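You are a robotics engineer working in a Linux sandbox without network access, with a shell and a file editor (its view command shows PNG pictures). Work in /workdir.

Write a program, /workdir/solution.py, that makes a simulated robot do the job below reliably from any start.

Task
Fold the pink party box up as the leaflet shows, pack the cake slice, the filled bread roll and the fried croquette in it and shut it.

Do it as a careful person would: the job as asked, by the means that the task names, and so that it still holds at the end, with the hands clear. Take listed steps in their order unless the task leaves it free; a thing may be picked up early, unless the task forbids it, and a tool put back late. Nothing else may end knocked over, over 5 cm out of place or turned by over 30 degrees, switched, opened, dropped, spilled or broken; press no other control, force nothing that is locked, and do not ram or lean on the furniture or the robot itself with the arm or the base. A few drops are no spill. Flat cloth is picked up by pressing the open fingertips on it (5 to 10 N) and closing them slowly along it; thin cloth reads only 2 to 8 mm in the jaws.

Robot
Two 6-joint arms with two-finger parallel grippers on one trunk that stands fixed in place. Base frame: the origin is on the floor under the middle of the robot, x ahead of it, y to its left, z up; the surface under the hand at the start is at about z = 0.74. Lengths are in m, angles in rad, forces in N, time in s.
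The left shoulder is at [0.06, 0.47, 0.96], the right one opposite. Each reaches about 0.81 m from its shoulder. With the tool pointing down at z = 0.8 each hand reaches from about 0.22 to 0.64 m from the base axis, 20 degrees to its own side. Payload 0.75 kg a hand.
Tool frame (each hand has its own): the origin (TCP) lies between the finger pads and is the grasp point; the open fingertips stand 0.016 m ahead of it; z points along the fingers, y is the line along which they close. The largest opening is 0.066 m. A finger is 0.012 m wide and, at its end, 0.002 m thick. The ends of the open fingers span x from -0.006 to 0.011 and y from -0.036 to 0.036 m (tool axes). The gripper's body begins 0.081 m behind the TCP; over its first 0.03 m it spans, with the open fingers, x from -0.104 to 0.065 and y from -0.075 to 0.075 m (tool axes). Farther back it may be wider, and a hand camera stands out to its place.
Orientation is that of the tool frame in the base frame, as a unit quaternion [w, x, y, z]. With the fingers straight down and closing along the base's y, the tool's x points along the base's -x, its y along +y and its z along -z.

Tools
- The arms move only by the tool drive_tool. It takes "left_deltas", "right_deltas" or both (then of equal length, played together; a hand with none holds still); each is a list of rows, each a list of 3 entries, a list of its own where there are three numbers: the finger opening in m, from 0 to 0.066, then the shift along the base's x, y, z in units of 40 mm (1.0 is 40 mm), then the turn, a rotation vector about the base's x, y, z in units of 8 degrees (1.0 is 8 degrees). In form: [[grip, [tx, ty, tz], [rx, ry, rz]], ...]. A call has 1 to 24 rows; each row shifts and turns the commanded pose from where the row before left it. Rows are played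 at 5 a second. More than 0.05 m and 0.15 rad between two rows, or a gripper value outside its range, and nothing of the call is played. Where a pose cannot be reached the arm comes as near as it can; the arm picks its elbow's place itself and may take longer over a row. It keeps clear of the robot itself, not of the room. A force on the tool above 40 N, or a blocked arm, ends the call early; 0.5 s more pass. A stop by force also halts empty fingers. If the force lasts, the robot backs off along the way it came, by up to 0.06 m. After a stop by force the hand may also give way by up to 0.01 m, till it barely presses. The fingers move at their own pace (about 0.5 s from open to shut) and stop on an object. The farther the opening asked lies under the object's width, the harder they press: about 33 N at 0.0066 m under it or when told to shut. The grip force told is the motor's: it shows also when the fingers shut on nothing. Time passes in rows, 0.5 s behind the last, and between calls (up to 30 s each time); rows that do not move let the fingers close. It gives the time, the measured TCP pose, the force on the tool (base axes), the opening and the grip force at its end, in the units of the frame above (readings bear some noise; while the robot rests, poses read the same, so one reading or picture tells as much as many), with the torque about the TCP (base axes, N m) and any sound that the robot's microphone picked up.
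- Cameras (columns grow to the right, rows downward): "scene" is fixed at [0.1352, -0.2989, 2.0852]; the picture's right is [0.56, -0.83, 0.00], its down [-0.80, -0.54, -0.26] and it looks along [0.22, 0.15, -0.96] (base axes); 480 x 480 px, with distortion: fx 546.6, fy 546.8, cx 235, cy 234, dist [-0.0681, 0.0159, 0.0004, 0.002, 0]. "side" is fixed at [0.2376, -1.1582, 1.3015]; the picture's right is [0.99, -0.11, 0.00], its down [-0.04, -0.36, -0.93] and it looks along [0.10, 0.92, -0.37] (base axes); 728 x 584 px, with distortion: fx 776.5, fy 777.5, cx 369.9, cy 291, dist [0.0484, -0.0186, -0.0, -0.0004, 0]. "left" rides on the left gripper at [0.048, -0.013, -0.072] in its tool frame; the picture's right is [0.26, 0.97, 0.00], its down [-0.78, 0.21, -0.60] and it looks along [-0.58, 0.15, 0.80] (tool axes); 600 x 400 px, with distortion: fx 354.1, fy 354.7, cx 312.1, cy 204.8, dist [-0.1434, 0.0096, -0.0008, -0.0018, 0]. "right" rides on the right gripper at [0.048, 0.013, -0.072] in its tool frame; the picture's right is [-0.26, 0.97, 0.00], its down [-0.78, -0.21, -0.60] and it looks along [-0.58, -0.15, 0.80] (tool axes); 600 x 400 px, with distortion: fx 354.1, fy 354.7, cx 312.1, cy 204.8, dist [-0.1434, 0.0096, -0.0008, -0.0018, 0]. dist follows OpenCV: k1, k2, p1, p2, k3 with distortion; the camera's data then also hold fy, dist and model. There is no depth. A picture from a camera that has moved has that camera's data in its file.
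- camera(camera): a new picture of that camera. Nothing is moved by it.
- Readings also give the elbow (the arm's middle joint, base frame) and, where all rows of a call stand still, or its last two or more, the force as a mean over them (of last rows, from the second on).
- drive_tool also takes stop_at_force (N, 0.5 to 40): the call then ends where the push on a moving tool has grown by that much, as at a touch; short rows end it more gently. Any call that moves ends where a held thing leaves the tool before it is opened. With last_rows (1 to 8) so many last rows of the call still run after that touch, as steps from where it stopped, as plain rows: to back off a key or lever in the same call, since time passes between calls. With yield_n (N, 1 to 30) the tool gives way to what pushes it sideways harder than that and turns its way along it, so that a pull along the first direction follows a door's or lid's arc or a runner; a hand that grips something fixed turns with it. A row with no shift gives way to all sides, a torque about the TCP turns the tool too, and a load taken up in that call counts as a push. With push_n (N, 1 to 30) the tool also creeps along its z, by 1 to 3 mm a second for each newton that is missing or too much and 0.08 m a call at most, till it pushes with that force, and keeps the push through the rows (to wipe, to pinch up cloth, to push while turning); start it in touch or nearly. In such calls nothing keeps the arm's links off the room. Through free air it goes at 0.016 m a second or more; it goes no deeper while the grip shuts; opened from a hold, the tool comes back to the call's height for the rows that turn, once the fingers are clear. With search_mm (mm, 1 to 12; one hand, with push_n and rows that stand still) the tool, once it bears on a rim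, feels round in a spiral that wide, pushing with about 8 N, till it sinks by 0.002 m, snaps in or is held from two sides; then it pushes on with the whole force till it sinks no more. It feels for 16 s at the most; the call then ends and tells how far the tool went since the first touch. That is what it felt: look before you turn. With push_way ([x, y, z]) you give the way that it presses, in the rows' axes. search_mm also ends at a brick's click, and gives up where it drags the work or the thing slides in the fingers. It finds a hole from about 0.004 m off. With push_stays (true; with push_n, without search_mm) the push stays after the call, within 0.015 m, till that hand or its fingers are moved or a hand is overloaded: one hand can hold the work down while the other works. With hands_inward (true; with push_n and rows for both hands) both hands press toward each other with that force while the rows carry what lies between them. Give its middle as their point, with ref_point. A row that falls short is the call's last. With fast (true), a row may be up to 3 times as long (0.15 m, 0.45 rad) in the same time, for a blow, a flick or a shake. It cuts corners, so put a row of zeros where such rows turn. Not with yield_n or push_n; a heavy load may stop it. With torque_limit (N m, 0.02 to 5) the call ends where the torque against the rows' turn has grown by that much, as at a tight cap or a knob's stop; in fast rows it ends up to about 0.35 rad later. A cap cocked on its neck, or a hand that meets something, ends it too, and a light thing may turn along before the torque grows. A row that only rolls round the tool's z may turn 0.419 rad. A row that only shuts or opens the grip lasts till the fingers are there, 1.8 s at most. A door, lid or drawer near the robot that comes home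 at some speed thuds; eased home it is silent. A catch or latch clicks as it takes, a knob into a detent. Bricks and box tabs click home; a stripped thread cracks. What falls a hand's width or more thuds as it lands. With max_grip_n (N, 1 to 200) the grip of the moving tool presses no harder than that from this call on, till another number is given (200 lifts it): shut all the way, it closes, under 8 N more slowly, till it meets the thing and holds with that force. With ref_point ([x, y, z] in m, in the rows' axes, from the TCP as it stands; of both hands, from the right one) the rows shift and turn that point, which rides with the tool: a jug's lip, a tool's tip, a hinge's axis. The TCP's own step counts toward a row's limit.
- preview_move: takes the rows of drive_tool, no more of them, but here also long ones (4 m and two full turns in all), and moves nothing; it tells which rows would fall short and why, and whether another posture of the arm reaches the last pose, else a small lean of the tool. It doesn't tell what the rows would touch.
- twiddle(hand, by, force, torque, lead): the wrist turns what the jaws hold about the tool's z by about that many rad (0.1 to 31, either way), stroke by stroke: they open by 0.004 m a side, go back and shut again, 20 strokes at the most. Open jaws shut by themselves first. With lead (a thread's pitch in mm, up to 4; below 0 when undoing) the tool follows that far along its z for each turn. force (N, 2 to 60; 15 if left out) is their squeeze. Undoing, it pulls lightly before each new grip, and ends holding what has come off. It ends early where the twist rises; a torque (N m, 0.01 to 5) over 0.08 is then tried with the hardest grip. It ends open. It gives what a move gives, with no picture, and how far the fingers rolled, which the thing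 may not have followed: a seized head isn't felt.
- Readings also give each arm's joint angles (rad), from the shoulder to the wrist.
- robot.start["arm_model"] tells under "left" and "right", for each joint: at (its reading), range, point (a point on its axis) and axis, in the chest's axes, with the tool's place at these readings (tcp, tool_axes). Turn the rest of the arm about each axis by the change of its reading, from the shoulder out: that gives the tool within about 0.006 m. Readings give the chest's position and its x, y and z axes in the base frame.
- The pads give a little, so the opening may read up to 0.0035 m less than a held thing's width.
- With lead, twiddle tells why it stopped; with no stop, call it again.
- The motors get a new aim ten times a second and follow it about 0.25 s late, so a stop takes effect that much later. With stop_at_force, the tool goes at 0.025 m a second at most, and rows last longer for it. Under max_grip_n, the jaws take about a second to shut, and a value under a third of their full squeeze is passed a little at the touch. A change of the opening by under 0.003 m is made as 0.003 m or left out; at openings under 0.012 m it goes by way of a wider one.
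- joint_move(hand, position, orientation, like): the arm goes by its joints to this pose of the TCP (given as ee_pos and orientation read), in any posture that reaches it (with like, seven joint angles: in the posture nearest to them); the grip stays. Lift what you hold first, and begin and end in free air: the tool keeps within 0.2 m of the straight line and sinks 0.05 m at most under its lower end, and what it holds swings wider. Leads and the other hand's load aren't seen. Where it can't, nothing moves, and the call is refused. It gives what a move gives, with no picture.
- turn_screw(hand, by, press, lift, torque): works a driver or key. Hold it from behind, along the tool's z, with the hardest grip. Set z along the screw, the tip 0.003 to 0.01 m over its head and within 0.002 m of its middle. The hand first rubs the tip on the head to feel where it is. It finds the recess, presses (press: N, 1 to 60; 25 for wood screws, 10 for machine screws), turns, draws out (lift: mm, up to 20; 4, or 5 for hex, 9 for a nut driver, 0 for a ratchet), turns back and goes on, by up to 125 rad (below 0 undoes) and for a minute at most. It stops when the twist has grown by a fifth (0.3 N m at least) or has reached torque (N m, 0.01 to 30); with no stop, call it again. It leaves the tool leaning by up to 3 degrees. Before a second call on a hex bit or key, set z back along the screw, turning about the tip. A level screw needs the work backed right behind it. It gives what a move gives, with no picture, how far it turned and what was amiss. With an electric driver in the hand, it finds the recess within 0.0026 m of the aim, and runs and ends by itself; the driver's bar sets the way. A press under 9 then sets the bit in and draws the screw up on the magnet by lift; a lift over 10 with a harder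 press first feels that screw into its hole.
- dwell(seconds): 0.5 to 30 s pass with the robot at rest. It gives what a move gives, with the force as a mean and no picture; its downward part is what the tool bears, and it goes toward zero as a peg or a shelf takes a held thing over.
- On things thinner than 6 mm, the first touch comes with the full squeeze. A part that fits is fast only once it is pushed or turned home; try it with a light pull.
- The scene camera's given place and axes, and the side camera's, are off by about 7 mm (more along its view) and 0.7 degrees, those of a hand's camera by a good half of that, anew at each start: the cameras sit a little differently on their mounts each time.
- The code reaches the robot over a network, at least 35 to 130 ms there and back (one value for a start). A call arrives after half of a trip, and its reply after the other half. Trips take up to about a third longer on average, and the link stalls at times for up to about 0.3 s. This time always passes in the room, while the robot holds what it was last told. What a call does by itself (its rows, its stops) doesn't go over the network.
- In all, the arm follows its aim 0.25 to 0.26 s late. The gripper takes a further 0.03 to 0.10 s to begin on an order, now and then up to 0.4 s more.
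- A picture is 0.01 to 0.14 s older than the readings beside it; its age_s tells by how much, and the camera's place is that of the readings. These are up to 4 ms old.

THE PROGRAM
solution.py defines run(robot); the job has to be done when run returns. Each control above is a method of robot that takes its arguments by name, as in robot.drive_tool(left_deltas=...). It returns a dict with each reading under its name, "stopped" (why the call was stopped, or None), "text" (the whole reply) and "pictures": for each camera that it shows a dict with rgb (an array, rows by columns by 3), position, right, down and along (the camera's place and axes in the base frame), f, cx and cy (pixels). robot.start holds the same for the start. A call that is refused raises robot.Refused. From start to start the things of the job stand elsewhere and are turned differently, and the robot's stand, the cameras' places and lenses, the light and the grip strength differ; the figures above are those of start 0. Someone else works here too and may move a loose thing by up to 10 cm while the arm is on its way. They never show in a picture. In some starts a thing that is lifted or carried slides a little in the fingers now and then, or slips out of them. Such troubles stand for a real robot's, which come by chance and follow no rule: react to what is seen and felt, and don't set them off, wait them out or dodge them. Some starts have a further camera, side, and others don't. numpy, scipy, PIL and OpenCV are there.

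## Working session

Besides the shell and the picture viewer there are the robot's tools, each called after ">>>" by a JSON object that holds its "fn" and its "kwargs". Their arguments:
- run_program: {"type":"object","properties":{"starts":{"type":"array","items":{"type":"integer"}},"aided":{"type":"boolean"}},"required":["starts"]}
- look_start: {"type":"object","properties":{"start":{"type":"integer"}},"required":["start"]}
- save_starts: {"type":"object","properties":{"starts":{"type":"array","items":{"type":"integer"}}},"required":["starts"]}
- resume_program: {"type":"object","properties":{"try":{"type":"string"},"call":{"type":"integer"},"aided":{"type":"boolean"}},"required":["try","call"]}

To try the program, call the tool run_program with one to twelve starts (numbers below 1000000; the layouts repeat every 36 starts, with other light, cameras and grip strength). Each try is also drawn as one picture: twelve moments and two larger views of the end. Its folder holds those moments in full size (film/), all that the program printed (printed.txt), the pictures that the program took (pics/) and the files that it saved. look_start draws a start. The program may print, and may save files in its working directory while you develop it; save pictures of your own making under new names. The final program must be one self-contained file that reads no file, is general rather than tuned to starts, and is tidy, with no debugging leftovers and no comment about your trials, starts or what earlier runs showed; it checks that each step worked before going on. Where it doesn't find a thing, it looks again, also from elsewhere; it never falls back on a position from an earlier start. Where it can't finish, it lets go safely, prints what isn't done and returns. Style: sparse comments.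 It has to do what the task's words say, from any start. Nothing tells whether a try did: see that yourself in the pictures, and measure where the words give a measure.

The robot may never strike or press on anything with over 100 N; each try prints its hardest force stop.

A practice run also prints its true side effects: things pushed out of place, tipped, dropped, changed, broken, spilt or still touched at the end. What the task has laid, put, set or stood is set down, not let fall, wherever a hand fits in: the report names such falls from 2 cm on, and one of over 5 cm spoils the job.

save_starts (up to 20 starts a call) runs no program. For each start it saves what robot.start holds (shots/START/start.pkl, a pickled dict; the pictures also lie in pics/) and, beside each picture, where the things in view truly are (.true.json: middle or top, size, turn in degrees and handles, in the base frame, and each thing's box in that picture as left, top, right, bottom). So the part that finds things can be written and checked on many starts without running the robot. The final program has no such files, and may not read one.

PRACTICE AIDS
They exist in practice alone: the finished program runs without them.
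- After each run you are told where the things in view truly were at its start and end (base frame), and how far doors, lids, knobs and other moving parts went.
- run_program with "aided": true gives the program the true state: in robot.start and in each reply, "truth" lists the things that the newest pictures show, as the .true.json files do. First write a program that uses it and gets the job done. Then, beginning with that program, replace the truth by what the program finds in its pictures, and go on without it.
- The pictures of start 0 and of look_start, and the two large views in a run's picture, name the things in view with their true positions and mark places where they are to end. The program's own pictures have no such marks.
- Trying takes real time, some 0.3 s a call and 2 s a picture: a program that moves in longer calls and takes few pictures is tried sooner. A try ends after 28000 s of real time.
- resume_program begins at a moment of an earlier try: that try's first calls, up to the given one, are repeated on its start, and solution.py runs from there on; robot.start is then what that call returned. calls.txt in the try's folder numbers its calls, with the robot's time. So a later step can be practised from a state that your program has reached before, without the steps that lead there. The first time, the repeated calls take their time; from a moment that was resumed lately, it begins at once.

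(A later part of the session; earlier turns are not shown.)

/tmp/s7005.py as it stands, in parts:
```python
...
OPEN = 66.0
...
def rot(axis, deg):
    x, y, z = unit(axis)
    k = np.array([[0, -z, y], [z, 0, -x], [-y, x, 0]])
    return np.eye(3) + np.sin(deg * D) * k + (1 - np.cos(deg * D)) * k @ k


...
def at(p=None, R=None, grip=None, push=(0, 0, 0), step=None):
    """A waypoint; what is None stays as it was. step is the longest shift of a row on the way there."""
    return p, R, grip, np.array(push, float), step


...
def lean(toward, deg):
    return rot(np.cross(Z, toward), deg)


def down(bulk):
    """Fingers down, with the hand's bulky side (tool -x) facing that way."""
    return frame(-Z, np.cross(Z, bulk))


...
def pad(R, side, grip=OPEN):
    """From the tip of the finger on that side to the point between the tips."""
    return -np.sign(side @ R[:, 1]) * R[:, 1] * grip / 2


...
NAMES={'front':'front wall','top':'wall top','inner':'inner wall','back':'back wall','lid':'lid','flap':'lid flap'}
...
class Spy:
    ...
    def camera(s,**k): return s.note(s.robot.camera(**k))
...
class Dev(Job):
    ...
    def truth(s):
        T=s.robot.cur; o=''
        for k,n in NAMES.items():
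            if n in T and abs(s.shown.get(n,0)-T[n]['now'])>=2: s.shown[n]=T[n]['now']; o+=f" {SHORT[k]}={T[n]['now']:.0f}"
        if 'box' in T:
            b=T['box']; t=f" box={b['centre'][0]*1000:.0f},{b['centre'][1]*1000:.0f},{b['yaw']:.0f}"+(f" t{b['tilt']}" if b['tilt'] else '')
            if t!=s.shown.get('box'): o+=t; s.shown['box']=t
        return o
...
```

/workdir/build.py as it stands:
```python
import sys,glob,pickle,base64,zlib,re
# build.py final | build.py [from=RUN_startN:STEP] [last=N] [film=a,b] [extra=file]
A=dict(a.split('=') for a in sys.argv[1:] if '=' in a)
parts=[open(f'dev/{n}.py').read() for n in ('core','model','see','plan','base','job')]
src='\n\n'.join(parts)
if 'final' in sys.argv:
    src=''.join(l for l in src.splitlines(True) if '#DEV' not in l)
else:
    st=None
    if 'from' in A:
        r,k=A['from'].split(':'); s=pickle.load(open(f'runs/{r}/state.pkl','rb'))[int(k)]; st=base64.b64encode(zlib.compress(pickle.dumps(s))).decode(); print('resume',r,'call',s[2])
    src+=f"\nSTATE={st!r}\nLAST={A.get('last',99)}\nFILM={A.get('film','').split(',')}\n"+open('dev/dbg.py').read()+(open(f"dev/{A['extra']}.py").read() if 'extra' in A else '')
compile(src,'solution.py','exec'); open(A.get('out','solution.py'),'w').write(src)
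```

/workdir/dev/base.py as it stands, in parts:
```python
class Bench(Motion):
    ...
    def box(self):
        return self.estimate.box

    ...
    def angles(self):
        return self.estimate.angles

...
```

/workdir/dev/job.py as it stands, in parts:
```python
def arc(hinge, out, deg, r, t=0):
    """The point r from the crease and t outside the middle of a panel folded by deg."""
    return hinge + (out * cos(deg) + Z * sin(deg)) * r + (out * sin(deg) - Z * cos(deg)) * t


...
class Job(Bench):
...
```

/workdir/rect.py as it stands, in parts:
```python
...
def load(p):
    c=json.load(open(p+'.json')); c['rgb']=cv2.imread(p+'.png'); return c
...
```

```bash
cd /workdir && sed -n '/=== step 8/,/=== step 10/p' runs/063_start4/printed.txt | grep -v 'confirm\|approach\|drag l\|drag r' | cut -c1-170 | tail -42
```

```text
drag [418.  60.   2.] m=8 l:8(j7) c=3 z=[ 0.3 -0.2] b=[1. 0.] [ 0 90  3] r:19(things) c=5 z=[0.2 0.3] b=[ 1. -0.] [   0 -100    3]
  #283 press l:e=[3 2 2] F=[-2  1 11] g=0 r:e=[-3  1  2] F=[-2 -3 13] g=0 |
  #284 press l:e=[0 0 0] F=[-6  3 13] g=0 r:e=[0 0 0] F=[ 2  1 15] g=0 |
#289 inspect 646/1 at 420,61,3 err [-3.2  0.2  0.2] |
  leaves ls=93(92) lfe=84(86) lbe=92(91) rs=92(91) rfe=80(78) rbe=81(80)
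plan [420.  61.   3.] m=7 r:7(j7) c=3 z=[0.5 0.2] b=[-0.9  0.1] 0 l:10(things) c=6 z=[-0.2 -0.5] b=[0.1 0.8] 0
  #295 press l:e=[4 1 4] F=[-9  6 12] g=0 | box=424,60,3
  #296 press l:e=[0 0 0] F=[-9  6 24] g=0 |
  #298 lift_edge r:e=[-1  2  1] F=[  2 -10  -2] g=66 |
  #299 lift_edge r:e=[-11  19  12] F=[-1 -1 -4] g=66 | wt=10 iw=4
  #300 lift_edge r:e=[ 3 -1  1] F=[1 2 2] g=66 |
  #301 raise_front r:e=[-6  5  3] F=[ -4 -11   1] g=66 | fw=90 wt=26 iw=14 ls=90 lfe=90 rs=83 rfe=91
  #302 raise_front r:e=[ 4 -2  0] F=[ 4  6 -2] g=66 | fw=43 wt=14 iw=7 lfe=86 rfe=79 box=425,60,3
#307 inspect 617/15 595/19 554/78 554/77 at 419,65,3 err [-2.6 -0.4  0.2] fw~46(42) wt~9(14) iw~6(7) | box=422,65,3
  leaves ls=92(90) lfe=90(86) lbe=92(91) rs=82(83) rfe=81(79)?0.87/0.7 rbe=82(80)
=== step 9 lock the front wall from call 307 cpu 151
plan [419.  65.   3.] m=4 r:4(things) c=2 z=[0.3 0. ] b=[-0.9 -0.1] 0 l:9(things) c=8 z=[ 0.1 -0.5] b=[0.8 0.6] 0
  #313 press l:e=[3 2 3] F=[-3  4 12] g=0 | box=422,64,3
  #314 press l:e=[0 0 0] F=[-1 -3 20] g=0 |
  #317 roll_front r:e=[ 4  5 13] F=[2 7 8] g=19 | fw=90 wt=96 iw=63 lfe=90 rs=90 rfe=90 box=423,66,4
  #318 roll_front r:e=[2 6 8] F=[5 9 0] g=32 | iw=57
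  #319 roll_front r:e=[2 5 7] F=[4 7 0] g=21 | wt=94 iw=68
  #320 roll_front r:e=[2 5 8] F=[ -7 -11   8] g=20 |
  #321 roll_front r:e=[2 6 9] F=[ -8 -13   8] g=21 | wt=87 iw=75
  #322 roll_front r:e=[-4  5 -1] F=[ 6 12 -4] g=31 | wt=92 iw=69
  #323 roll_front r:e=[-3  6  1] F=[ 4 11 -4] g=31 |
  #324 roll_front r:e=[-3  4  1] F=[3 7 1] g=18 | wt=81 iw=86
  #325 roll_front r:e=[-2  0  1] F=[-10 -16   8] g=8 | wt=71 iw=110 box=424,67,4
  #326 roll_front r:e=[-1  0  1] F=[ -9 -17   8] g=9 | wt=79 iw=101 box=425,67,4
  #327 roll_front r:e=[ 2 -1 -2] F=[ 7 10 -5] g=30 |
  #328 roll_front r:e=[ 3 -1 -1] F=[ 5  9 -4] g=33 |
#329 !! heard: click, click
  #329 roll_front r:e=[2 0 0] F=[ 7 10  0] g=10 | box=425,66,4
  #330 roll_front r:e=[ 1 -1 -1] F=[ -6 -14   3] g=8 | wt=81 box=424,66,4
  #331 roll_front r:e=[ 2 -1  1] F=[ -8 -16   4] g=9 | iw=98 box=424,66,4 t1
  #332 roll_front r:e=[ 3 -1 -1] F=[ 6 11 -4] g=30 | box=424,66,4
  #333 roll_front r:e=[-3  3  0] F=[-4 -8  1] g=0 |
  #334 roll_front r:e=[-6 -1  1] F=[-13 -15  29] g=0 | wt=85 iw=94
  #335 roll_front r:e=[ 6 -1  3] F=[ 3  6 -3] g=0 |
#340 inspect 723/3 749/1 751/2 569/111 at 417,70,4 err [-3.  -0.6 -0. ] fw~88(90) wt~58(85) iw~59(94) | box=420,71,4
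  leaves ls=90(90) lfe=87(90) lbe=92(91) rs=90(90) rfe=92(90) rbe=84(84)
=== step 10 fold a wing of the lid from call 340 cpu 154
```

```bash
cd /workdir && sed -n '266,272p;296,302p' runs/065_start0/calls.txt | cut -c1-150; python3 - <<'E'
import cv2
im=cv2.imread('runs/065_start0/film/06_614s.png'); print(im.shape)
E
ls start0/pics; ls v | head -50
```

```text
266 595.9 s drive_tool
267 598.0 s drive_tool
268 600.0 s drive_tool
269 603.6 s drive_tool
270 605.4 s drive_tool
271 609.8 s drive_tool
272 614.0 s drive_tool
296 666.2 s camera
297 666.4 s camera
298 670.0 s drive_tool
299 671.2 s drive_tool
300 673.2 s drive_tool
301 677.6 s drive_tool
302 681.8 s drive_tool
(400, 640, 3)
000_left.json
000_left.png
000_right.json
000_right.png
000_scene.json
000_scene.png
000_side.json
000_side.png
a.png
b.png
c.png
f1.txt
f2.txt
f3.txt
m0.png
m1.png
m2.png
```

View /workdir/runs/065_start0/film.png

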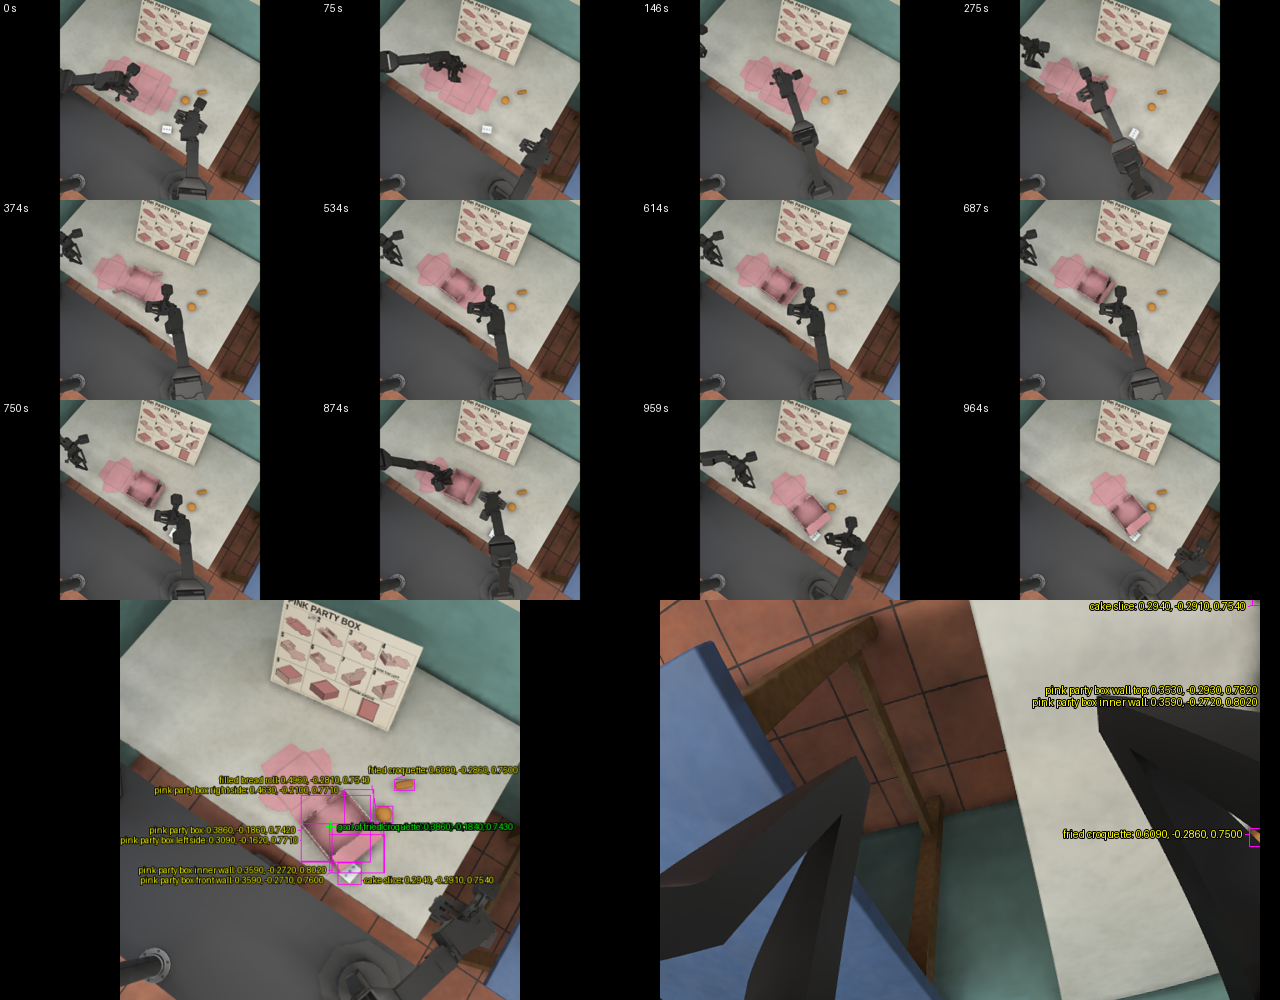

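```bash
cd /workdir && for k in 0 20; do echo "--- $k"; sed -n '/=== step 4/,/=== step 8/p' runs/065_start$k/log.txt | grep 'step\|plan\|fold_ear\|press.*=.*|.*=\|leaves' | cut -c1-150; done
```

```text
--- 0
=== step 4 fold in an ear from call 141 cpu 22
plan [436.  71.   8.] m=21 l:22(things) c=0 z=[ 0.1 -0.5] b=[ 0.1 -0.9] 0 r:21(j7) c=3 z=[0.  0.6] b=[-1.  -0.1] 0
  #152 fold_ear l:e=[5 0 3] F=[-7  4  3] g=40 | rs=83 rbe=153 box=436,72,8
  #153 fold_ear l:e=[ 3  4 -2] F=[ 0  1 -4] g=40 | rbe=84
  leaves rs=82(83) rbe=86(84)
=== step 5 fold in an ear from call 158 cpu 24
plan [435.  70.   8.] m=9 l:9(j7) c=0 z=[ 0.1 -0.5] b=[-0.1  0.9] 0 r:20(j7) c=5 z=[0.1 0.6] b=[0.6 0.7] 0
  #164 press r:e=[0 6 5] F=[-8 -8  9] g=0 | box=438,70,8
  #169 fold_ear l:e=[-3 -4 -1] F=[-3  4  2] g=40 | ls=83 lbe=154 box=438,71,8
  #170 fold_ear l:e=[ 2  4 -4] F=[ 0 -1 -4] g=40 | lbe=86
  leaves ls=82(83) lbe=87(86)
=== step 6 fold in an ear from call 175 cpu 26
  #180 press l:e=[1 2 3] F=[-7  7 16] g=0 r:e=[-3  3  3] F=[-5 -6 11] g=0 | box=436,67,8
  #191 press l:e=[0 2 2] F=[-7  6 17] g=0 r:e=[-4  3  3] F=[-2 -2 12] g=0 | box=430,56,0
plan [426.  58.  -3.] m=7 r:7(reach) c=0 z=[0.  0.5] b=[-0.  -0.9] 0 l:15(things) c=2 z=[ 0.1 -0.4] b=[-1.  0.] 0
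  #219 fold_ear r:e=[ 3 -1  0] F=[-9 -7  3] g=40 | rs=80 rfe=144
  #220 fold_ear r:e=[ 3 -6 -5] F=[-1 -1 -4] g=40 | rfe=79
  #221 fold_ear r:e=[-2  3 -5] F=[14 10 -4] g=40 | rs=92 rfe=75
  #222 fold_ear r:e=[ 5 -5 -5] F=[-1  0 -4] g=40 |
  leaves rs=94(92) rfe=76(75)
=== step 7 fold in an ear from call 227 cpu 38
plan [425.  61.  -3.] m=7 r:7(things) c=0 z=[0.  0.5] b=[-0.  -0.9] 0 l:18(things) c=2 z=[-0.1 -0.4] b=[ 1.  -0.1] 0
  #238 fold_ear r:e=[-12  10   1] F=[-5 -8  2] g=40 | ls=77 lfe=155
  #239 fold_ear r:e=[ 4  0 -2] F=[ 0 -1 -3] g=40 | ls=79 lfe=86 rs=89 rfe=66
  #240 fold_ear r:e=[-1  0  0] F=[-10  -6   3] g=40 | ls=92
  #241 fold_ear r:e=[-2  0  0] F=[ 0  0 -4] g=40 |
  leaves ls=92(92) lfe=86(86)
=== step 8 raise the front from call 246 cpu 43
--- 20
=== step 4 fold in an ear from call 160 cpu 27
plan [441.  76.   4.] m=18 l:24(things) c=0 z=[ 0.  -0.5] b=[ 0.1 -0.9] 0 r:18(j7) c=3 z=[0.  0.6] b=[-1.  -0.1] 0
  #166 press r:e=[1 3 0] F=[-4 -5  5] g=0 | box=447,74,4
  #171 fold_ear l:e=[ 4 -3  4] F=[-6  5  2] g=40 | rs=77 rbe=142 box=447,75,4
  #172 fold_ear l:e=[4 2 1] F=[ 0  0 -5] g=40 | rbe=79
  leaves rs=76(77)?0.55/0.46 rbe=80(79)
=== step 5 fold in an ear from call 177 cpu 28
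plan [439.  73.   4.] m=12 l:12(j7) c=0 z=[ 0.  -0.5] b=[-0.1  0.9] 0 r:18(j7) c=5 z=[0.1 0.6] b=[0.6 0.7] 0
  #184 press r:e=[ 1  1 -1] F=[-10 -13  26] g=0 | box=448,70,4
  #188 fold_ear l:e=[-4 -7  1] F=[-2  3  3] g=40 | ls=83 lbe=158
  #189 fold_ear l:e=[3 1 1] F=[-1  0 -4] g=40 | lbe=87
  leaves ls=82(83) lbe=88(87)
=== step 6 fold in an ear from call 194 cpu 30
plan [423.  60.   3.] m=6 r:6(reach) c=0 z=[-0.   0.5] b=[ 0.  -0.9] 0 l:13(things) c=2 z=[ 0.  -0.4] b=[-1.  0.] 0
  #215 fold_ear r:e=[3 2 5] F=[-8 -8  3] g=40 | rfe=142
  #216 fold_ear r:e=[ 5 -5 -1] F=[ 1  0 -4] g=40 | rfe=79
  #217 fold_ear r:e=[ 3  7 17] F=[11  8  4] g=40 | rs=84
  #218 fold_ear r:e=[ 9 -4  3] F=[-1  0 -2] g=40 | rs=75
  leaves rs=75(75) rfe=78(79)
=== step 7 fold in an ear from call 223 cpu 38
plan [422.  63.   3.] m=15 r:15(j7) c=0 z=[-0.   0.5] b=[-0.   0.9] 0 l:19(things) c=4 z=[-0.1 -0.4] b=[0.8 0.6] 0
  #228 press l:e=[-1 -1  2] F=[-6  5 10] g=0 | box=427,59,2
  #232 fold_ear r:e=[-10   6   0] F=[-4 -6  2] g=40 | ls=74 lfe=156
  #233 fold_ear r:e=[ 4 -5 -1] F=[ 0  0 -4] g=40 | ls=77 lfe=87 box=427,58,2
  #234 fold_ear r:e=[ 5 -5  0] F=[-8 -8  2] g=40 | ls=92 box=428,58,2
  #235 fold_ear r:e=[ 0 -1 -1] F=[ 0 -1 -4] g=40 |
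  leaves ls=93(92) lfe=87(87)
=== step 8 raise the front from call 240 cpu 43
```

```bash
cd /workdir && cat > dev/e12.py <<'E'
_go=Dev.go
def go(s,ways,**k):
    name=sys._getframe(1).f_code.co_name
    if name=='roll_front' and len(list(ways.values())[0])>10:
        (a,way),=ways.items()
        Job.go(s,{a:way[:8]}); print('7',np.round(a.tip-way[7][0]),s.truth())
        for i in range(8,len(way)):
            try: Job.go(s,{a:way[i:i+1]})
            finally:
                s.robot.camera(camera='side'); s.robot.camera(camera='right'); s.robot.camera(camera='left')
                print(i,s.robot.n,'tip',np.round((a.tip+pad(a.R,-s.box.y,a.width)-s.box.c)@s.box.R),'e',np.round(a.tip-way[i][0]),'g',round(a.width),s.truth())
        raise KeyError
    _go(s,ways,**k)
Dev.go=go
E
python3 build.py from=065_start0:9 last=10 extra=e12
```

```text
resume 065_start0 call 275
```

>>> {"fn": "resume_program", "kwargs": {"try": "065_start0", "call": 275, "aided": true}}

```text
start 0: the program ran to its end; ended at 676 s after 47 calls; force stops 0; side effects: cajita is still touched; cajita front is still touched; cajita roll is still touched; cajita inner is still touched; cajita right back ear is still touched; picture: runs/066_start0/film.png
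truly, at the start (base frame, m): pink party box middle [0.442, 0.023, 0.741], turned 6.0 degrees; cake slice middle [0.299, -0.232, 0.754], turned -64.0 degrees; pink party box inside top [0.442, 0.025, 0.743], turned 6.0 degrees; filled bread roll middle [0.508, -0.228, 0.754], turned -114.0 degrees; fried croquette middle [0.609, -0.286, 0.75], turned 136.0 degrees; pink party box left side middle [0.332, 0.012, 0.741], turned to -0.0 degrees (shut 90.0, open 0.0); pink party box inner wall middle [0.459, -0.136, 0.741], turned to -0.0 degrees (shut 90.0, open 0.0); pink party box left front ear middle [0.342, -0.08, 0.741], turned to -0.0 degrees (shut 90.0, open 0.0); pink party box left back ear middle [0.322, 0.104, 0.741], turned to 0.0 degrees (shut 90.0, open 0.0); pink party box wall top middle [0.455, -0.104, 0.741], turned to -0.0 degrees (shut 90.0, open 0.0); pink party box front wall middle [0.452, -0.072, 0.741], turned to -0.0 degrees (shut 90.0, open 0.0); pink party box back wall middle [0.432, 0.119, 0.741], turned to -0.0 degrees (shut 90.0, open 0.0); pink party box left lid wing middle [0.324, 0.201, 0.741], turned to 0.0 degrees (shut 90.0, open 0.0); pink party box lid middle [0.422, 0.209, 0.741], turned to -0.0 degrees (shut 90.0, open 0.0); pink party box right side middle [0.552, 0.035, 0.741], turned to -0.0 degrees (shut 90.0, open 0.0); pink party box right front ear middle [0.562, -0.057, 0.741], turned to -0.0 degrees (shut 90.0, open 0.0)
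truly, at the end (base frame, m): pink party box middle [0.412, 0.023, 0.741], turned 1.0 degrees; cake slice middle [0.303, -0.28, 0.754], turned -177.0 degrees; pink party box inside top [0.412, 0.025, 0.743], turned 1.0 degrees; filled bread roll middle [0.496, -0.281, 0.754], turned -15.0 degrees; fried croquette middle [0.609, -0.286, 0.75], turned 136.0 degrees; pink party box wall top middle [0.413, -0.042, 0.803], turned to 8.6 degrees (shut 90.0, open 0.0); pink party box inner wall middle [0.412, -0.016, 0.794], turned to 105.5 degrees (shut 90.0, open 0.0); pink party box back wall middle [0.41, 0.119, 0.742], turned to 0.0 degrees (shut 90.0, open 0.0); pink party box front wall middle [0.413, -0.043, 0.771], turned to 90.5 degrees (shut 90.0, open 0.0); pink party box left back ear middle [0.358, 0.088, 0.771], turned to 85.3 degrees (shut 90.0, open 0.0); pink party box right back ear middle [0.468, 0.093, 0.775], turned to 78.1 degrees (shut 90.0, open 0.0); pink party box right front ear middle [0.47, -0.039, 0.775], turned to 90.8 degrees (shut 90.0, open 0.0); pink party box right side middle [0.498, 0.025, 0.77], turned to 80.9 degrees (shut 90.0, open 0.0); pink party box left side middle [0.329, 0.022, 0.771], turned to 88.7 degrees (shut 90.0, open 0.0); pink party box lid middle [0.409, 0.21, 0.742], turned to -0.0 degrees (shut 90.0, open 0.0); pink party box right lid wing middle [0.507, 0.214, 0.742], turned to 0.0 degrees (shut 90.0, open 0.0)
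truly, parts that move: pink party box left side turns from 90 (shut) to 0 (open) degrees: -0 at the start, -0 to 160.5 on the way, 88.7 at the end; pink party box inner wall turns from 90 (shut) to 0 (open) degrees: -0 at the start, -0 to 105.5 on the way, 105.5 at the end; pink party box left front ear turns from 90 (shut) to 0 (open) degrees: -0 at the start, -76.4 to 154.6 on the way, 93.6 at the end; pink party box left back ear turns from 90 (shut) to 0 (open) degrees: 0 at the start, -76.3 to 154.3 on the way, 85.3 at the end; pink party box wall top turns from 90 (shut) to 0 (open) degrees: -0 at the start, -0.1 to 27.3 on the way, 8.6 at the end; pink party box front wall turns from 90 (shut) to 0 (open) degrees: -0 at the start, -0 to 91 on the way, 90.5 at the end; pink party box back wall turns from 90 (shut) to 0 (open) degrees: -0 at the start, -0 to -0 on the way, 0 at the end; pink party box left lid wing turns from 90 (shut) to 0 (open) degrees: 0 at the start, 0 to 0.1 on the way, 0.1 at the end
    ~~~~~~~^^^^^^^^^^^^^^^^^^^^^^^^^
  File "solution.py", line 1563, in go
    raise KeyError
KeyError cpu 23
```

```bash
cd /workdir; grep -v 'confirm\|approach\|drag\|Trace\|File\|\^\|^    ' runs/066_start0/log.txt | cut -c1-170 | tail -14; ls runs/066_start0/pics | tail -19 | grep png | tr '\n' ' '; python3 - <<'E'
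import glob,cv2,numpy as np,os
F=sorted(glob.glob('runs/066_start0/pics/*.png'),key=lambda f:int(os.path.basename(f).split('_')[0]))[-18:]
ims=[]
for f in F[6:]:
    im=cv2.imread(f)
    if 'side' in f: im=im[170:370,250:550]
    ims.append(cv2.resize(im,(420,280),interpolation=cv2.INTER_CUBIC))
cv2.imwrite('v/a.png',np.vstack([np.hstack(ims[i:i+3]) for i in (0,6,9)]))
E
```

```text
plan [408.  23.   2.] m=8 r:9(things) c=0 z=[0. 0.] b=[-1. -0.] 0 l:8(things) c=8 z=[ 0.1 -0.5] b=[0.8 0.5] 0
  #289 go l:e=[0 2 3] F=[-5  5  1] g=0 r:e=[ 1 -1 -1] F=[-7 -4 -1] g=66 |
  #293 go r:e=[ 4 -1  0] F=[1 2 2] g=66 l:e=[3 0 2] F=[-4  4  4] g=0 |
  #294 go l:e=[ 4 -2  3] F=[-4  4  8] g=0 | box=410,23,2
  #295 go l:e=[ 0 -1 -1] F=[-7  8 23] g=0 | box=410,22,2
7 [-2. -3. -2.]  fw=91 wt=25 iw=60 lfe=100 rfe=94
8 302 tip [  1. -26.  63.] e [ 2. -2.  4.] g 65  wt=18 iw=77 lfe=106
9 306 tip [  3. -23.  59.] e [ 3.  1. 13.] g 51  wt=15 iw=86 lfe=103 rfe=92
10 310 tip [  3. -25.  56.] e [ 3.  2. 20.] g 42  wt=12 iw=94 lfe=98 box=411,23,1
11 314 tip [  4. -27.  54.] e [ 4.  5. 27.] g 40  wt=10 iw=100 lfe=96
12 318 tip [  4. -31.  53.] e [ 4.  7. 32.] g 35  iw=104 rs=81
13 322 tip [  4. -34.  53.] e [ 4. 10. 35.] g 32  lfe=94 box=412,23,1
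KeyError
CRASH
355_left.png 357_side.png 358_right.png 359_left.png 361_side.png 362_right.png 363_left.png 365_side.png 366_right.png 367_left.png 
```

View /workdir/v/a.png

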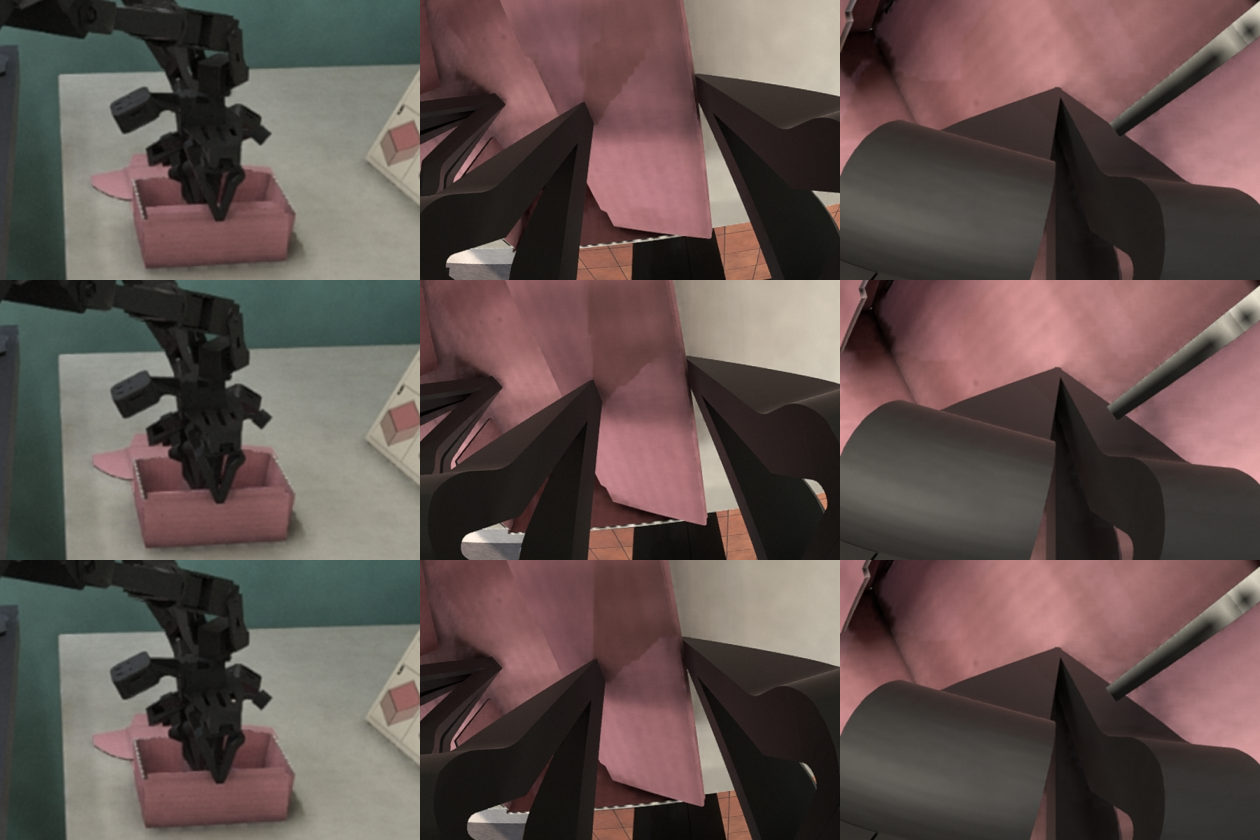

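```bash
cd /workdir && grep -l 'leaflet' runs/00*/printed.txt | head -3; ls runs | head -8; ls runs/001*/pics runs/002*/pics | grep png | tr '\n' ' '; cat rect.py | head -30
```

```text
runs/003_start0/printed.txt
003_start0
004_start0
005_start0
006_start0
007_start0
007_start1
008_start0
008_start1
import json,sys,numpy as np,cv2
def load(p):
    c=json.load(open(p+'.json')); c['rgb']=cv2.imread(p+'.png'); return c
def proj(c,P):
    R=np.array([c['right'],c['down'],c['along']]); q=(P-np.array(c['position']))@R.T
    x=q[...,0]/q[...,2]; y=q[...,1]/q[...,2]; k1,k2,p1,p2,k3=c['dist']; r=x*x+y*y
    s=1+k1*r+k2*r*r
    return np.stack([c['f']*(x*s+2*p1*x*y+p2*(r+2*x*x))+c['cx'], c['fy']*(y*s+p1*(r+2*y*y)+2*p2*x*y)+c['cy']],-1)
def unproj(c,uv,z):
    K=np.array([[c['f'],0,c['cx']],[0,c['fy'],c['cy']],[0,0,1]])
    n=cv2.undistortPoints(np.array(uv,float).reshape(-1,1,2),K,np.array(c['dist'],float)).reshape(-1,2)
    d=np.c_[n,np.ones(len(n))]@np.array([c['right'],c['down'],c['along']]); p=np.array(c['position'])
    return p+d*((z-p[2])/d[:,2])[:,None]ls: cannot access 'runs/001*/pics': No such file or directory
ls: cannot access 'runs/002*/pics': No such file or directory
```

```bash
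cd /workdir && python3 - <<'E'
import cv2,numpy as np,glob,json,os
from rect import *
# pick the hand picture that shows the leaflet biggest
c=load('start0/pics/000_scene')
best=[]
for f in glob.glob('runs/*_start0/pics/*.json')+glob.glob('pics/*.json'):
    if 'true' in f or 'scene' in f or 'side' in f: continue
    d=json.load(open(f)); 
    if 'position' not in d: continue
    p=np.array(d['position']); t=np.array([0.76,0.08,0.87])-p; a=t@d['along']/np.linalg.norm(t)
    if a>0.93: best.append((np.linalg.norm(t),a,f))
print(sorted(best)[:6])
E
```

```text
[(np.float64(0.29366118231730937), np.float64(0.9697535021577626), 'runs/003_start0/pics/007_left.json'), (np.float64(0.36266750612647947), np.float64(0.9985113468470177), 'runs/003_start0/pics/004_left.json'), (np.float64(0.36397256764761815), np.float64(0.9745403679527032), 'runs/003_start0/pics/002_left.json'), (np.float64(0.5189933814606887), np.float64(0.9741528467609085), 'runs/063_start0/pics/439_right.json'), (np.float64(0.5203975499558006), np.float64(0.9617243010512014), 'runs/063_start0/pics/424_right.json'), (np.float64(0.520760299946146), np.float64(0.9717562572498959), 'runs/063_start0/pics/515_right.json')]
```

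View /workdir/runs/003_start0/pics/004_left.png

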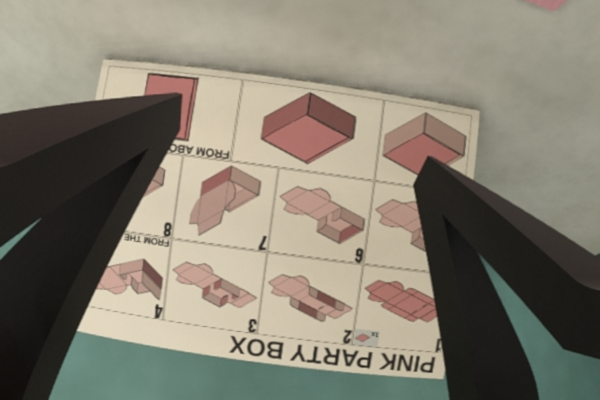

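View /workdir/runs/003_start0/pics/002_left.png

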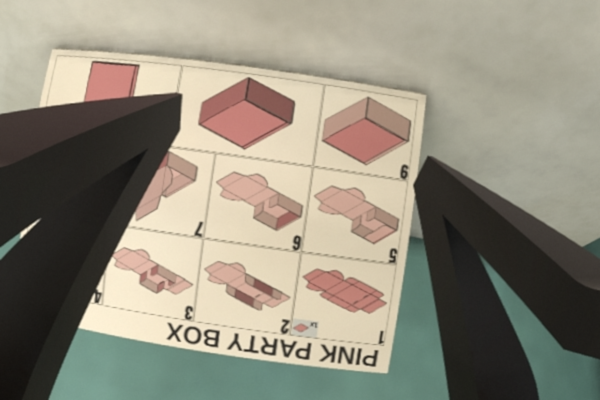

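```bash
cd /workdir && python3 - <<'E'
import json,glob,numpy as np
for k in range(36):
    T={}
    for f in glob.glob(f'shots/{k}/pics/*.true.json'):
        for t in json.load(open(f))['things']: T[t['name']]=t
    b=T['pink party box']; l=T.get('party box leaflet')
    F=[v for n,v in T.items() if 'pink' not in n and 'leaflet' not in n]
    print(k,np.round(np.array(b['centre'][:2])*1000).astype(int),int(b['yaw']),'leaf',l and (np.round(np.array(l['centre'][:2])*1000).astype(int).tolist(),int(l['yaw'])),*[f"{f['name'].split()[-1][:4]}({f['centre'][0]*1000:.0f},{f['centre'][1]*1000:.0f})" for f in F])
E
```

```text
0 [442  23] 6 leaf None slic(299,-232) roll(508,-228) croq(609,-286)
1 [387 149] -9 leaf None slic(549,-69) roll(313,-157) croq(393,-122)
2 [382 255] 25 leaf None slic(501,-18) roll(510,-121) croq(299,43)
3 [360 214] 160 leaf None slic(309,-135) roll(353,-237) croq(440,-207)
4 [396 163] -23 leaf None slic(328,-167) roll(528,-35) croq(497,-146)
5 [333 250] 1 leaf ([660, 380], -103) slic(332,-127) roll(354,-29) croq(482,16)
6 [425 331] -1 leaf None slic(605,-90) roll(520,44) croq(521,-44)
7 [395  75] -41 leaf None slic(608,-82) roll(376,-224) croq(498,-189)
8 [377 191] -33 leaf None slic(581,-144) roll(367,-286) croq(469,-195)
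9 [465 232] 18 leaf None slic(613,-191) roll(304,-179) croq(613,-79)
10 [509 270] -27 leaf None slic(323,-122) roll(503,-162) croq(549,-72)
11 [364  63] 30 leaf None slic(473,-237) roll(383,-184) croq(287,-167)
12 [329 137] -19 leaf None slic(303,-178) roll(547,-56) croq(478,-228)
13 [298   2] -8 leaf None slic(498,-76) roll(272,-262) croq(346,-310)
14 [466   1] -12 leaf None slic(413,-314) roll(321,-221) croq(571,-281)
15 [326  35] 21 leaf None slic(519,-127) roll(466,-207) croq(306,-233)
16 [331 101] -21 leaf None slic(385,-242) roll(496,-93) croq(525,-169)
17 [440  62] -28 leaf None slic(513,-279) roll(299,-198) croq(492,-164)
18 [422  68] -13 leaf None slic(298,-186) roll(481,-311) croq(600,-202)
19 [448 253] -1 leaf None slic(439,-148) roll(281,33) croq(367,-63)
20 [416 217] -21 leaf None slic(309,-79) roll(413,-154) croq(427,-46)
21 [472 189] -17 leaf None slic(353,-209) roll(432,-88) croq(516,-133)
22 [405 223] -14 leaf None slic(309,11) roll(416,-60) croq(538,4)
23 [364  12] -17 leaf None slic(566,-82) roll(422,-280) croq(276,-225)
24 [474  79] -16 leaf None slic(419,-181) roll(566,-198) croq(304,-164)
25 [433 354] 8 leaf None slic(477,-20) roll(484,-132) croq(607,-107)
26 [308 177] 16 leaf None slic(483,-268) roll(394,-119) croq(503,-88)
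27 [480 304] -168 leaf None slic(511,-99) roll(516,-189) croq(597,-166)
28 [444 129] 26 leaf None slic(441,-206) roll(598,-184) croq(448,-141)
29 [484 316] 176 leaf None slic(382,-93) roll(474,-166) croq(571,-125)
30 [445  61] 13 leaf None slic(466,-290) roll(340,-273) croq(434,-205)
31 [432  37] 21 leaf None slic(371,-201) roll(539,-250) croq(398,-309)
32 [493 139] -1 leaf None slic(417,-167) roll(523,-259) croq(368,-266)
33 [505 196] -19 leaf None slic(299,-15) roll(477,-49) croq(581,-170)
34 [304 119] -9 leaf ([618, 112], -94) slic(326,-173) roll(438,-114) croq(291,-304)
35 [440  63] 15 leaf None slic(307,-374) roll(394,-287) croq(474,-214)
```

```bash
cd /workdir && for k in 0 7 13 20 34; do echo "--- $k"; sed -n '/=== step 2/,/=== step 4/p' runs/065_start$k/log.txt | grep 'lift_edge\|fold_over\|^plan\|leaves' | cut -c1-130 | awk '/lift_edge/{n++; if(n%3==0) next} /fold_over/{m++; if(m%2==0) next} {print}'; done; sed -n '/=== step 1/,/=== step 2/p' runs/065_start20/log.txt | grep -B7 -A3 'trying' | cut -c1-150;  grep -B8 -A3 'out of reach' runs/065_start7/log.txt | cut -c1-250 | head -16
```

```text
--- 0
plan [372. 129.   9.] m=18 l:23(things) c=2 z=[-0.2 -0.4] b=[-0.3  0.9] 0 r:18(platform) c=3 z=[0.5 0.3] b=[ 0.9 -0.4] 0
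  #98 lift_edge l:e=[5 4 2] F=[6 5 9] g=66 |
  #99 lift_edge l:e=[-24 -18  -8] F=[ 7 -5 -4] g=66 | rs=9
  #103 fold_over l:e=[-2 -1  2] F=[-1  3 19] g=18 | rs=161 rbe=-77 rfe=-77
  leaves rs=93(93)?0.72/0.63 rfe=-40(-41) rbe=-40(-41)
plan [431.  65.   7.] m=11 r:15(j7) c=2 z=[0.2 0.4] b=[ 0.3 -0.9] 0 l:11(things) c=7 z=[ 0.2 -0.5] b=[0.1 0.8] 0
  #130 lift_edge r:e=[ 4 -2  0] F=[-9  0 -3] g=66 | box=436,64,7
  #131 lift_edge r:e=[ 42 -19   7] F=[ 0 -1 -3] g=66 | ls=7 box=440,64,9
  #135 fold_over r:e=[8 0 5] F=[-5 -5 15] g=16 | ls=160 lbe=-76 lfe=-76 box=441,67,7
  leaves ls=92(94) lfe=-44(-42) lbe=-40(-42)
--- 7
plan [375. 128.  -5.] m=13 l:13(reach) c=4 z=[-0.2 -0.4] b=[-0.1  0.9] 0 r:15(j7) c=3 z=[0.5 0.3] b=[ 0.9 -0.4] 0
  #116 lift_edge l:e=[7 6 2] F=[16 -1  9] g=66 |
  #117 lift_edge l:e=[-16  -9  -5] F=[ 8 -5 -3] g=66 | rs=11 box=375,128,-5
  #121 fold_over l:e=[ 4  1 11] F=[-5  6 27] g=19 | rs=146 rbe=-25 rfe=-25 box=376,129,-5
  leaves rs=86(85)?0.66/0.61 rfe=-6(-8) rbe=-9(-8)
plan [432.  68.   3.] m=14 r:14(reach) c=2 z=[0.2 0.4] b=[ 0.2 -0.9] 0 l:14(things) c=7 z=[ 0.2 -0.5] b=[0.1 0.8] 0
  #147 lift_edge r:e=[ 8 -1  1] F=[-8 -1  0] g=66 | box=439,66,4
  #148 lift_edge r:e=[ 46 -20   7] F=[ 0 -1 -5] g=66 | ls=7 box=441,65,6
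  #152 fold_over r:e=[9 0 4] F=[-7 -5 14] g=16 | ls=161 lbe=-78 lfe=-78 box=442,68,4
  leaves ls=93(94) lfe=-44(-43) lbe=-44(-43)
--- 13
plan [365. 112.  13.] m=17 l:23(things) c=2 z=[-0.1 -0.4] b=[-0.4  0.8] 0 r:23(j7) c=3 z=[-0.1  0.6] b=[-0.3  0.8] 0
  #86 lift_edge l:e=[9 7 1] F=[13  3  9] g=66 |
  #87 lift_edge l:e=[-24 -19  -5] F=[ 7 -4 -4] g=66 | rs=8
  #91 fold_over l:e=[-1  0  2] F=[-1  3 20] g=19 | rs=160 rbe=-75 rfe=-75
  leaves rs=93(92)?0.83/0.68 rfe=-39(-40)?0.67/0.43 rbe=-40(-40)
plan [430.  64.   7.] m=11 r:15(j7) c=2 z=[0.2 0.4] b=[ 0.3 -0.9] 0 l:11(things) c=7 z=[ 0.2 -0.5] b=[0.1 0.8] 0
  #117 lift_edge r:e=[ 8 -6 -1] F=[-8  0 -4] g=66 | box=426,59,7
  #118 lift_edge r:e=[ 34 -17   6] F=[ 0  1 -4] g=66 | box=430,59,8
  #122 fold_over r:e=[  9 -11 -11] F=[-6 -8  8] g=16 | box=430,60,8
  leaves ls=6(0)?0.45/0.37 lfe=2(0)?0.59/0.37 lbe=9(0)?0.35/0.32
plan [439.  66.   9.] m=9 r:13(reach) c=2 z=[0.2 0.4] b=[ 0.3 -0.9] 0 l:11(things) c=7 z=[ 0.2 -0.5] b=[0.1 0.8] 0
  #137 lift_edge r:e=[ 8 -4  0] F=[-5  3 -4] g=66 | box=435,61,10
  #138 lift_edge r:e=[ 36 -15   6] F=[ 0 -1 -4] g=66 | rfe=-37 box=436,61,10
  #142 fold_over r:e=[  5 -10 -12] F=[-6 -8 10] g=16 | box=436,62,10
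  leaves ls=3(0)?0.44/0.39 lfe=2(0)?0.62/0.47 lbe=9(0)?0.35/0.3
plan [439.  60.   7.] m=14 r:15(j7) c=2 z=[0.2 0.4] b=[ 0.3 -0.9] 0 l:14(things) c=7 z=[ 0.2 -0.5] b=[0.1 0.8] 0
  #168 lift_edge r:e=[ 5 -4 -1] F=[-9 -1 -2] g=66 | box=435,55,8
  #169 lift_edge r:e=[ 35 -17   4] F=[-1  1 -4] g=66 | box=438,54,9
  #173 fold_over r:e=[  4  -9 -11] F=[ -8 -11  11] g=16 | ls=2 box=438,55,9
  leaves ls=6(2)?0.53/0.37 lfe=2(0)?0.57/0.37 lbe=9(0)?0.44/0.34
plan [441.  58.   6.] m=15 r:15(j7) c=2 z=[0.2 0.4] b=[ 0.3 -0.9] 0 l:15(things) c=7 z=[ 0.2 -0.5] b=[0.1 0.8] 0
  #199 lift_edge r:e=[ 8 -3 -2] F=[-9 -2 -2] g=66 | box=437,55,7
  #200 lift_edge r:e=[18 -6  3] F=[-4  3 -4] g=66 | ls=52 box=440,54,8
  #204 fold_over r:e=[6 2 4] F=[-6 -5 15] g=16 | ls=161 lbe=-78 lfe=-78 box=441,55,8
  leaves ls=92(94) lfe=-44(-43) lbe=-42(-43)
--- 20
plan [368. 158.   0.] m=15 l:23(things) c=2 z=[-0.2 -0.4] b=[-0.2  0.9] 0 r:15(j7) c=7 z=[0.2 0.5] b=[-0.3  0.8] 0
  #116 lift_edge l:e=[7 5 1] F=[ 8  3 10] g=66 |
  #117 lift_edge l:e=[-19 -13  -7] F=[ 8 -6 -4] g=66 | rs=9
  #121 fold_over l:e=[1 0 8] F=[-2  4 24] g=19 | rs=150 rbe=-40 rfe=-40 box=375,161,0
  leaves rs=86(87)?0.7/0.65 rfe=-20(-19) rbe=-18(-19)
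plan [432.  69.   3.] m=14 r:14(reach) c=2 z=[0.2 0.4] b=[ 0.3 -0.9] 0 l:14(things) c=7 z=[ 0.2 -0.5] b=[0.1 0.8] 0
  #149 lift_edge r:e=[10 -5  0] F=[-10  -4  -1] g=66 | box=447,67,5
  #150 lift_edge r:e=[ 48 -21   6] F=[ 0 -1 -3] g=66 | ls=10 box=448,67,5
  #154 fold_over r:e=[11  1  5] F=[-5 -4 13] g=16 | ls=161 lbe=-77 lfe=-77 box=450,71,3
  leaves ls=93(94) lfe=-42(-43) lbe=-44(-43)
--- 34
plan [331. 139.   4.] m=10 l:10(things) c=5 z=[-0.1 -0.5] b=[-0.2  0.8] 0 r:18(platform) c=7 z=[-0.1  0.6] b=[-0.3  0.8] 0
  #104 lift_edge l:e=[5 2 0] F=[11  2  8] g=66 |
  #105 lift_edge l:e=[0 2 0] F=[13  0 -2] g=66 | rs=42
  #109 fold_over l:e=[ 1 -1  3] F=[ 0  2 18] g=19 | rs=159 rbe=-72 rfe=-72
  leaves rs=90(91)?0.81/0.64 rfe=-36(-36) rbe=-36(-36)
carried cake [ 301. -278.] err [-5.5  2.2] -0 t0 in box axes [  77.4 -501.9]
grasp croq [422. -44.] err [-5.1  1.7] 1 t0
carry [ 500. -280.] m=20 r:20(j7) c=0 z=[0. 0.] b=[0.6 0.8] 0
  #73 carry r:e=[0 1 3] F=[ -8 -10   1] g=44 |
  #74 carry r:e=[1 1 3] F=[-7 -9  1] g=44 |
  #75 carry r:e=[2 3 2] F=[ 0 -1  1] g=0 |
  #76 carry r:e=[3 4 1] F=[4 3 0] g=66 |
trying again: the croquette is not held well
  #77 let_go l:e=[0 1 1] F=[-4 -3 -1] g=66 r:e=[2 2 2] F=[-7 -9  3] g=66 |
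  #78 let_go l:e=[0 0 0] F=[-5 -4 -1] g=66 r:e=[2 0 1] F=[ 0  0 -4] g=66 |
#82 inspect 542/1 at 409,219,-21 err [-6.7  1.7 -0.1] |
plan [424.  60.   4.] m=12 r:12(reach) c=0 z=[-0.   0.5] b=[-0.1  0.9] 0 l:15(things) c=4 z=[-0.1 -0.4] b=[0.1 0.9] 0
#206 confirm 95/1 at 424,60,4 err [1.7 3.6 0.8] |
  #207 approach r:e=[ 4 -1 -1] F=[0 0 2] g=40 l:e=[0 1 1] F=[0 0 2] g=0 |
  #208 press l:e=[0 0 5] F=[-4  6 11] g=0 | box=423,55,3
  #209 press l:e=[0 0 0] F=[-3  2 22] g=0 |
#210 confirm 40/3 at 425,57,4 err [1.6 1.6 0.5] |
  #212 fold_ear r:e=[ 0  4 -1] F=[-9 -8  3] g=40 | rfe=141
  #213 fold_ear r:e=[ 4 -4 -5] F=[ 0  0 -3] g=40 | rfe=78
#214 !! right hand out of reach, approached as far as the arm can: row 7 (row 7: joint 2 at its end (1 is at the shoulder); short by 0.022 m and 0.035 rad)
trying again: a pose is out of reach
  #215 let_go l:e=[ 1 -3  5] F=[-2  0 -2] g=30 r:e=[ 1  8 19] F=[ 9  7 -2] g=40 | ls=82 lfe=-40 box=422,54,4
  #216 let_go l:e=[1 1 0] F=[-1  0 -4] g=30 r:e=[-1  5  3] F=[14 11 -1] g=40 |
#221 inspect 655/1 611/53 at 423,58,4 err [1.1 3.9 0.1] |
```

```bash
cd /workdir && cat > dev/e13.py <<'E'
def trial(s,arm,hinge0,out,L,name,tilt,bulk,tip_in=17,yaw=12,force=11,down_f=2.5,angles=(2,6,14,23,33,42),recentre=False,fade=(1.2,0),along=False,after=0):
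    al=np.cross(Z,out); R=rot(Z,yaw*np.sign(tilt))@lean(al,tilt)@lean(out,tip_in)@down(al*bulk)
    hinge=hinge0+pad(R,out)+Z*6*abs(R[2,0]); edge=arc(hinge,out,0,L,1.5); G=partial(Job.go,s)
    G({arm:[at(edge+out*10+Z*15,R,OPEN)]},free=True)
    G({arm:[at(edge+out*10+Z*3,step=5),at(edge+out*10,push=-Z*down_f,step=3),at(edge,push=-Z*down_f-out*3,step=4),at(push=-Z*down_f-out*(6 if recentre else force))]})
    miss=arm.tip-edge
    if recentre: hinge=hinge+miss; G({arm:[at(arm.tip,push=-Z*down_f-out*force)]})
    F=np.round(s.robot.last[arm.name+'_wrist_force']).astype(int); m2=arm.tip-edge
    G({arm:[at(push=-Z*k-out*force) for k in fade]+[at(arc(hinge,out,a,L,1.5),push=-(arc(0,out,a,1) if along else out)*force) for a in angles]})
    top=s.robot.T[name]['now']; e=arm.tip-arc(hinge,out,angles[-1],L,1.5)
    G({arm:[at(arc(hinge,out,30,L+8,1.5)),at(arc(hinge,out,20,L+25,1.5))]}); res=s.robot.T[name]['now']
    p=arc(hinge,out,0,L-12)
    G({arm:[at(p+out*25+Z*50),at(p-out*10+Z*50),at(p+Z*14,step=15),at(p,push=-Z*4,step=7),at(p+Z*25)]})
    return f"{top:.0f}/{res:.0f}/{s.robot.T[name]['now']:.0f} m={np.round(m2).astype(int)} F={F}"
VAR={'base':{},'down6':dict(down_f=6,fade=(4,2,0)),'fast':dict(angles=(8,25,42),fade=(0,)),'f7':dict(force=7),'f15':dict(force=15),'recentre':dict(recentre=True),
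 'along':dict(along=True),'tip8':dict(tip_in=8),'tip27':dict(tip_in=27),'yaw0':dict(yaw=0),'yaw24':dict(yaw=24),'tilt':dict(tilt=12)}
def fold_over(s,worker,name,hinge,out,length,top,hold):
    al=np.cross(Z,out); tilt=20*np.sign(-worker.R[:,2]@al); bulk=np.sign(-worker.R[:,0]@al); box=s.box; b0=np.array(s.robot.T['box']['centre'])
    for rep in range(2):
        for k,v in VAR.items():
            v=dict(v); t=v.pop('tilt',20)*np.sign(tilt); shift=(np.array(s.robot.T['box']['centre'])-b0)*1000*[1,1,0]
            try: print(k,trial(s,worker.arm,hinge+shift,out,length,NAMES[name],t,bulk,**v),flush=True)
            except Trouble as e: print(k,e)
    raise KeyError
Dev.fold_over=fold_over
E
python3 build.py from=065_start13:3 last=4 extra=e13; sed -n '/=== step 1/,/=== step 2/p' runs/065_start20/log.txt | grep -A12 'trying' | grep 'table\|grasp\|carr' | cut -c1-200
```

```text
resume 065_start13 call 97
table 230.0 -456.0 foods cake [ 298. -281.] err [-7.8 -1. ] -2 t0 croq [337. -50.] err [-7.   0.9] -0 t0 brea [ 398. -286.] err [-6.6 -1.9] 31 t0
grasp croq [339. -48.] err [-5.1  2.6] -0 t0
carry [ 500. -280.] m=36 r:36(j7) c=0 z=[0. 0.] b=[0.6 0.8] 0
  #88 carry r:e=[3 2 4] F=[-5 -7  1] g=44 |
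  #89 carry r:e=[4 2 4] F=[1 1 2] g=44 |
  #90 carry r:e=[3 0 1] F=[-3 -5  2] g=23 |
  #91 carry r:e=[ 4 -4  2] F=[-7 -4  2] g=23 |
  #92 carry r:e=[ 4 -4  2] F=[1 0 3] g=23 |
  #93 carry r:e=[ 2 -5  0] F=[-1 -1  3] g=31 |
```

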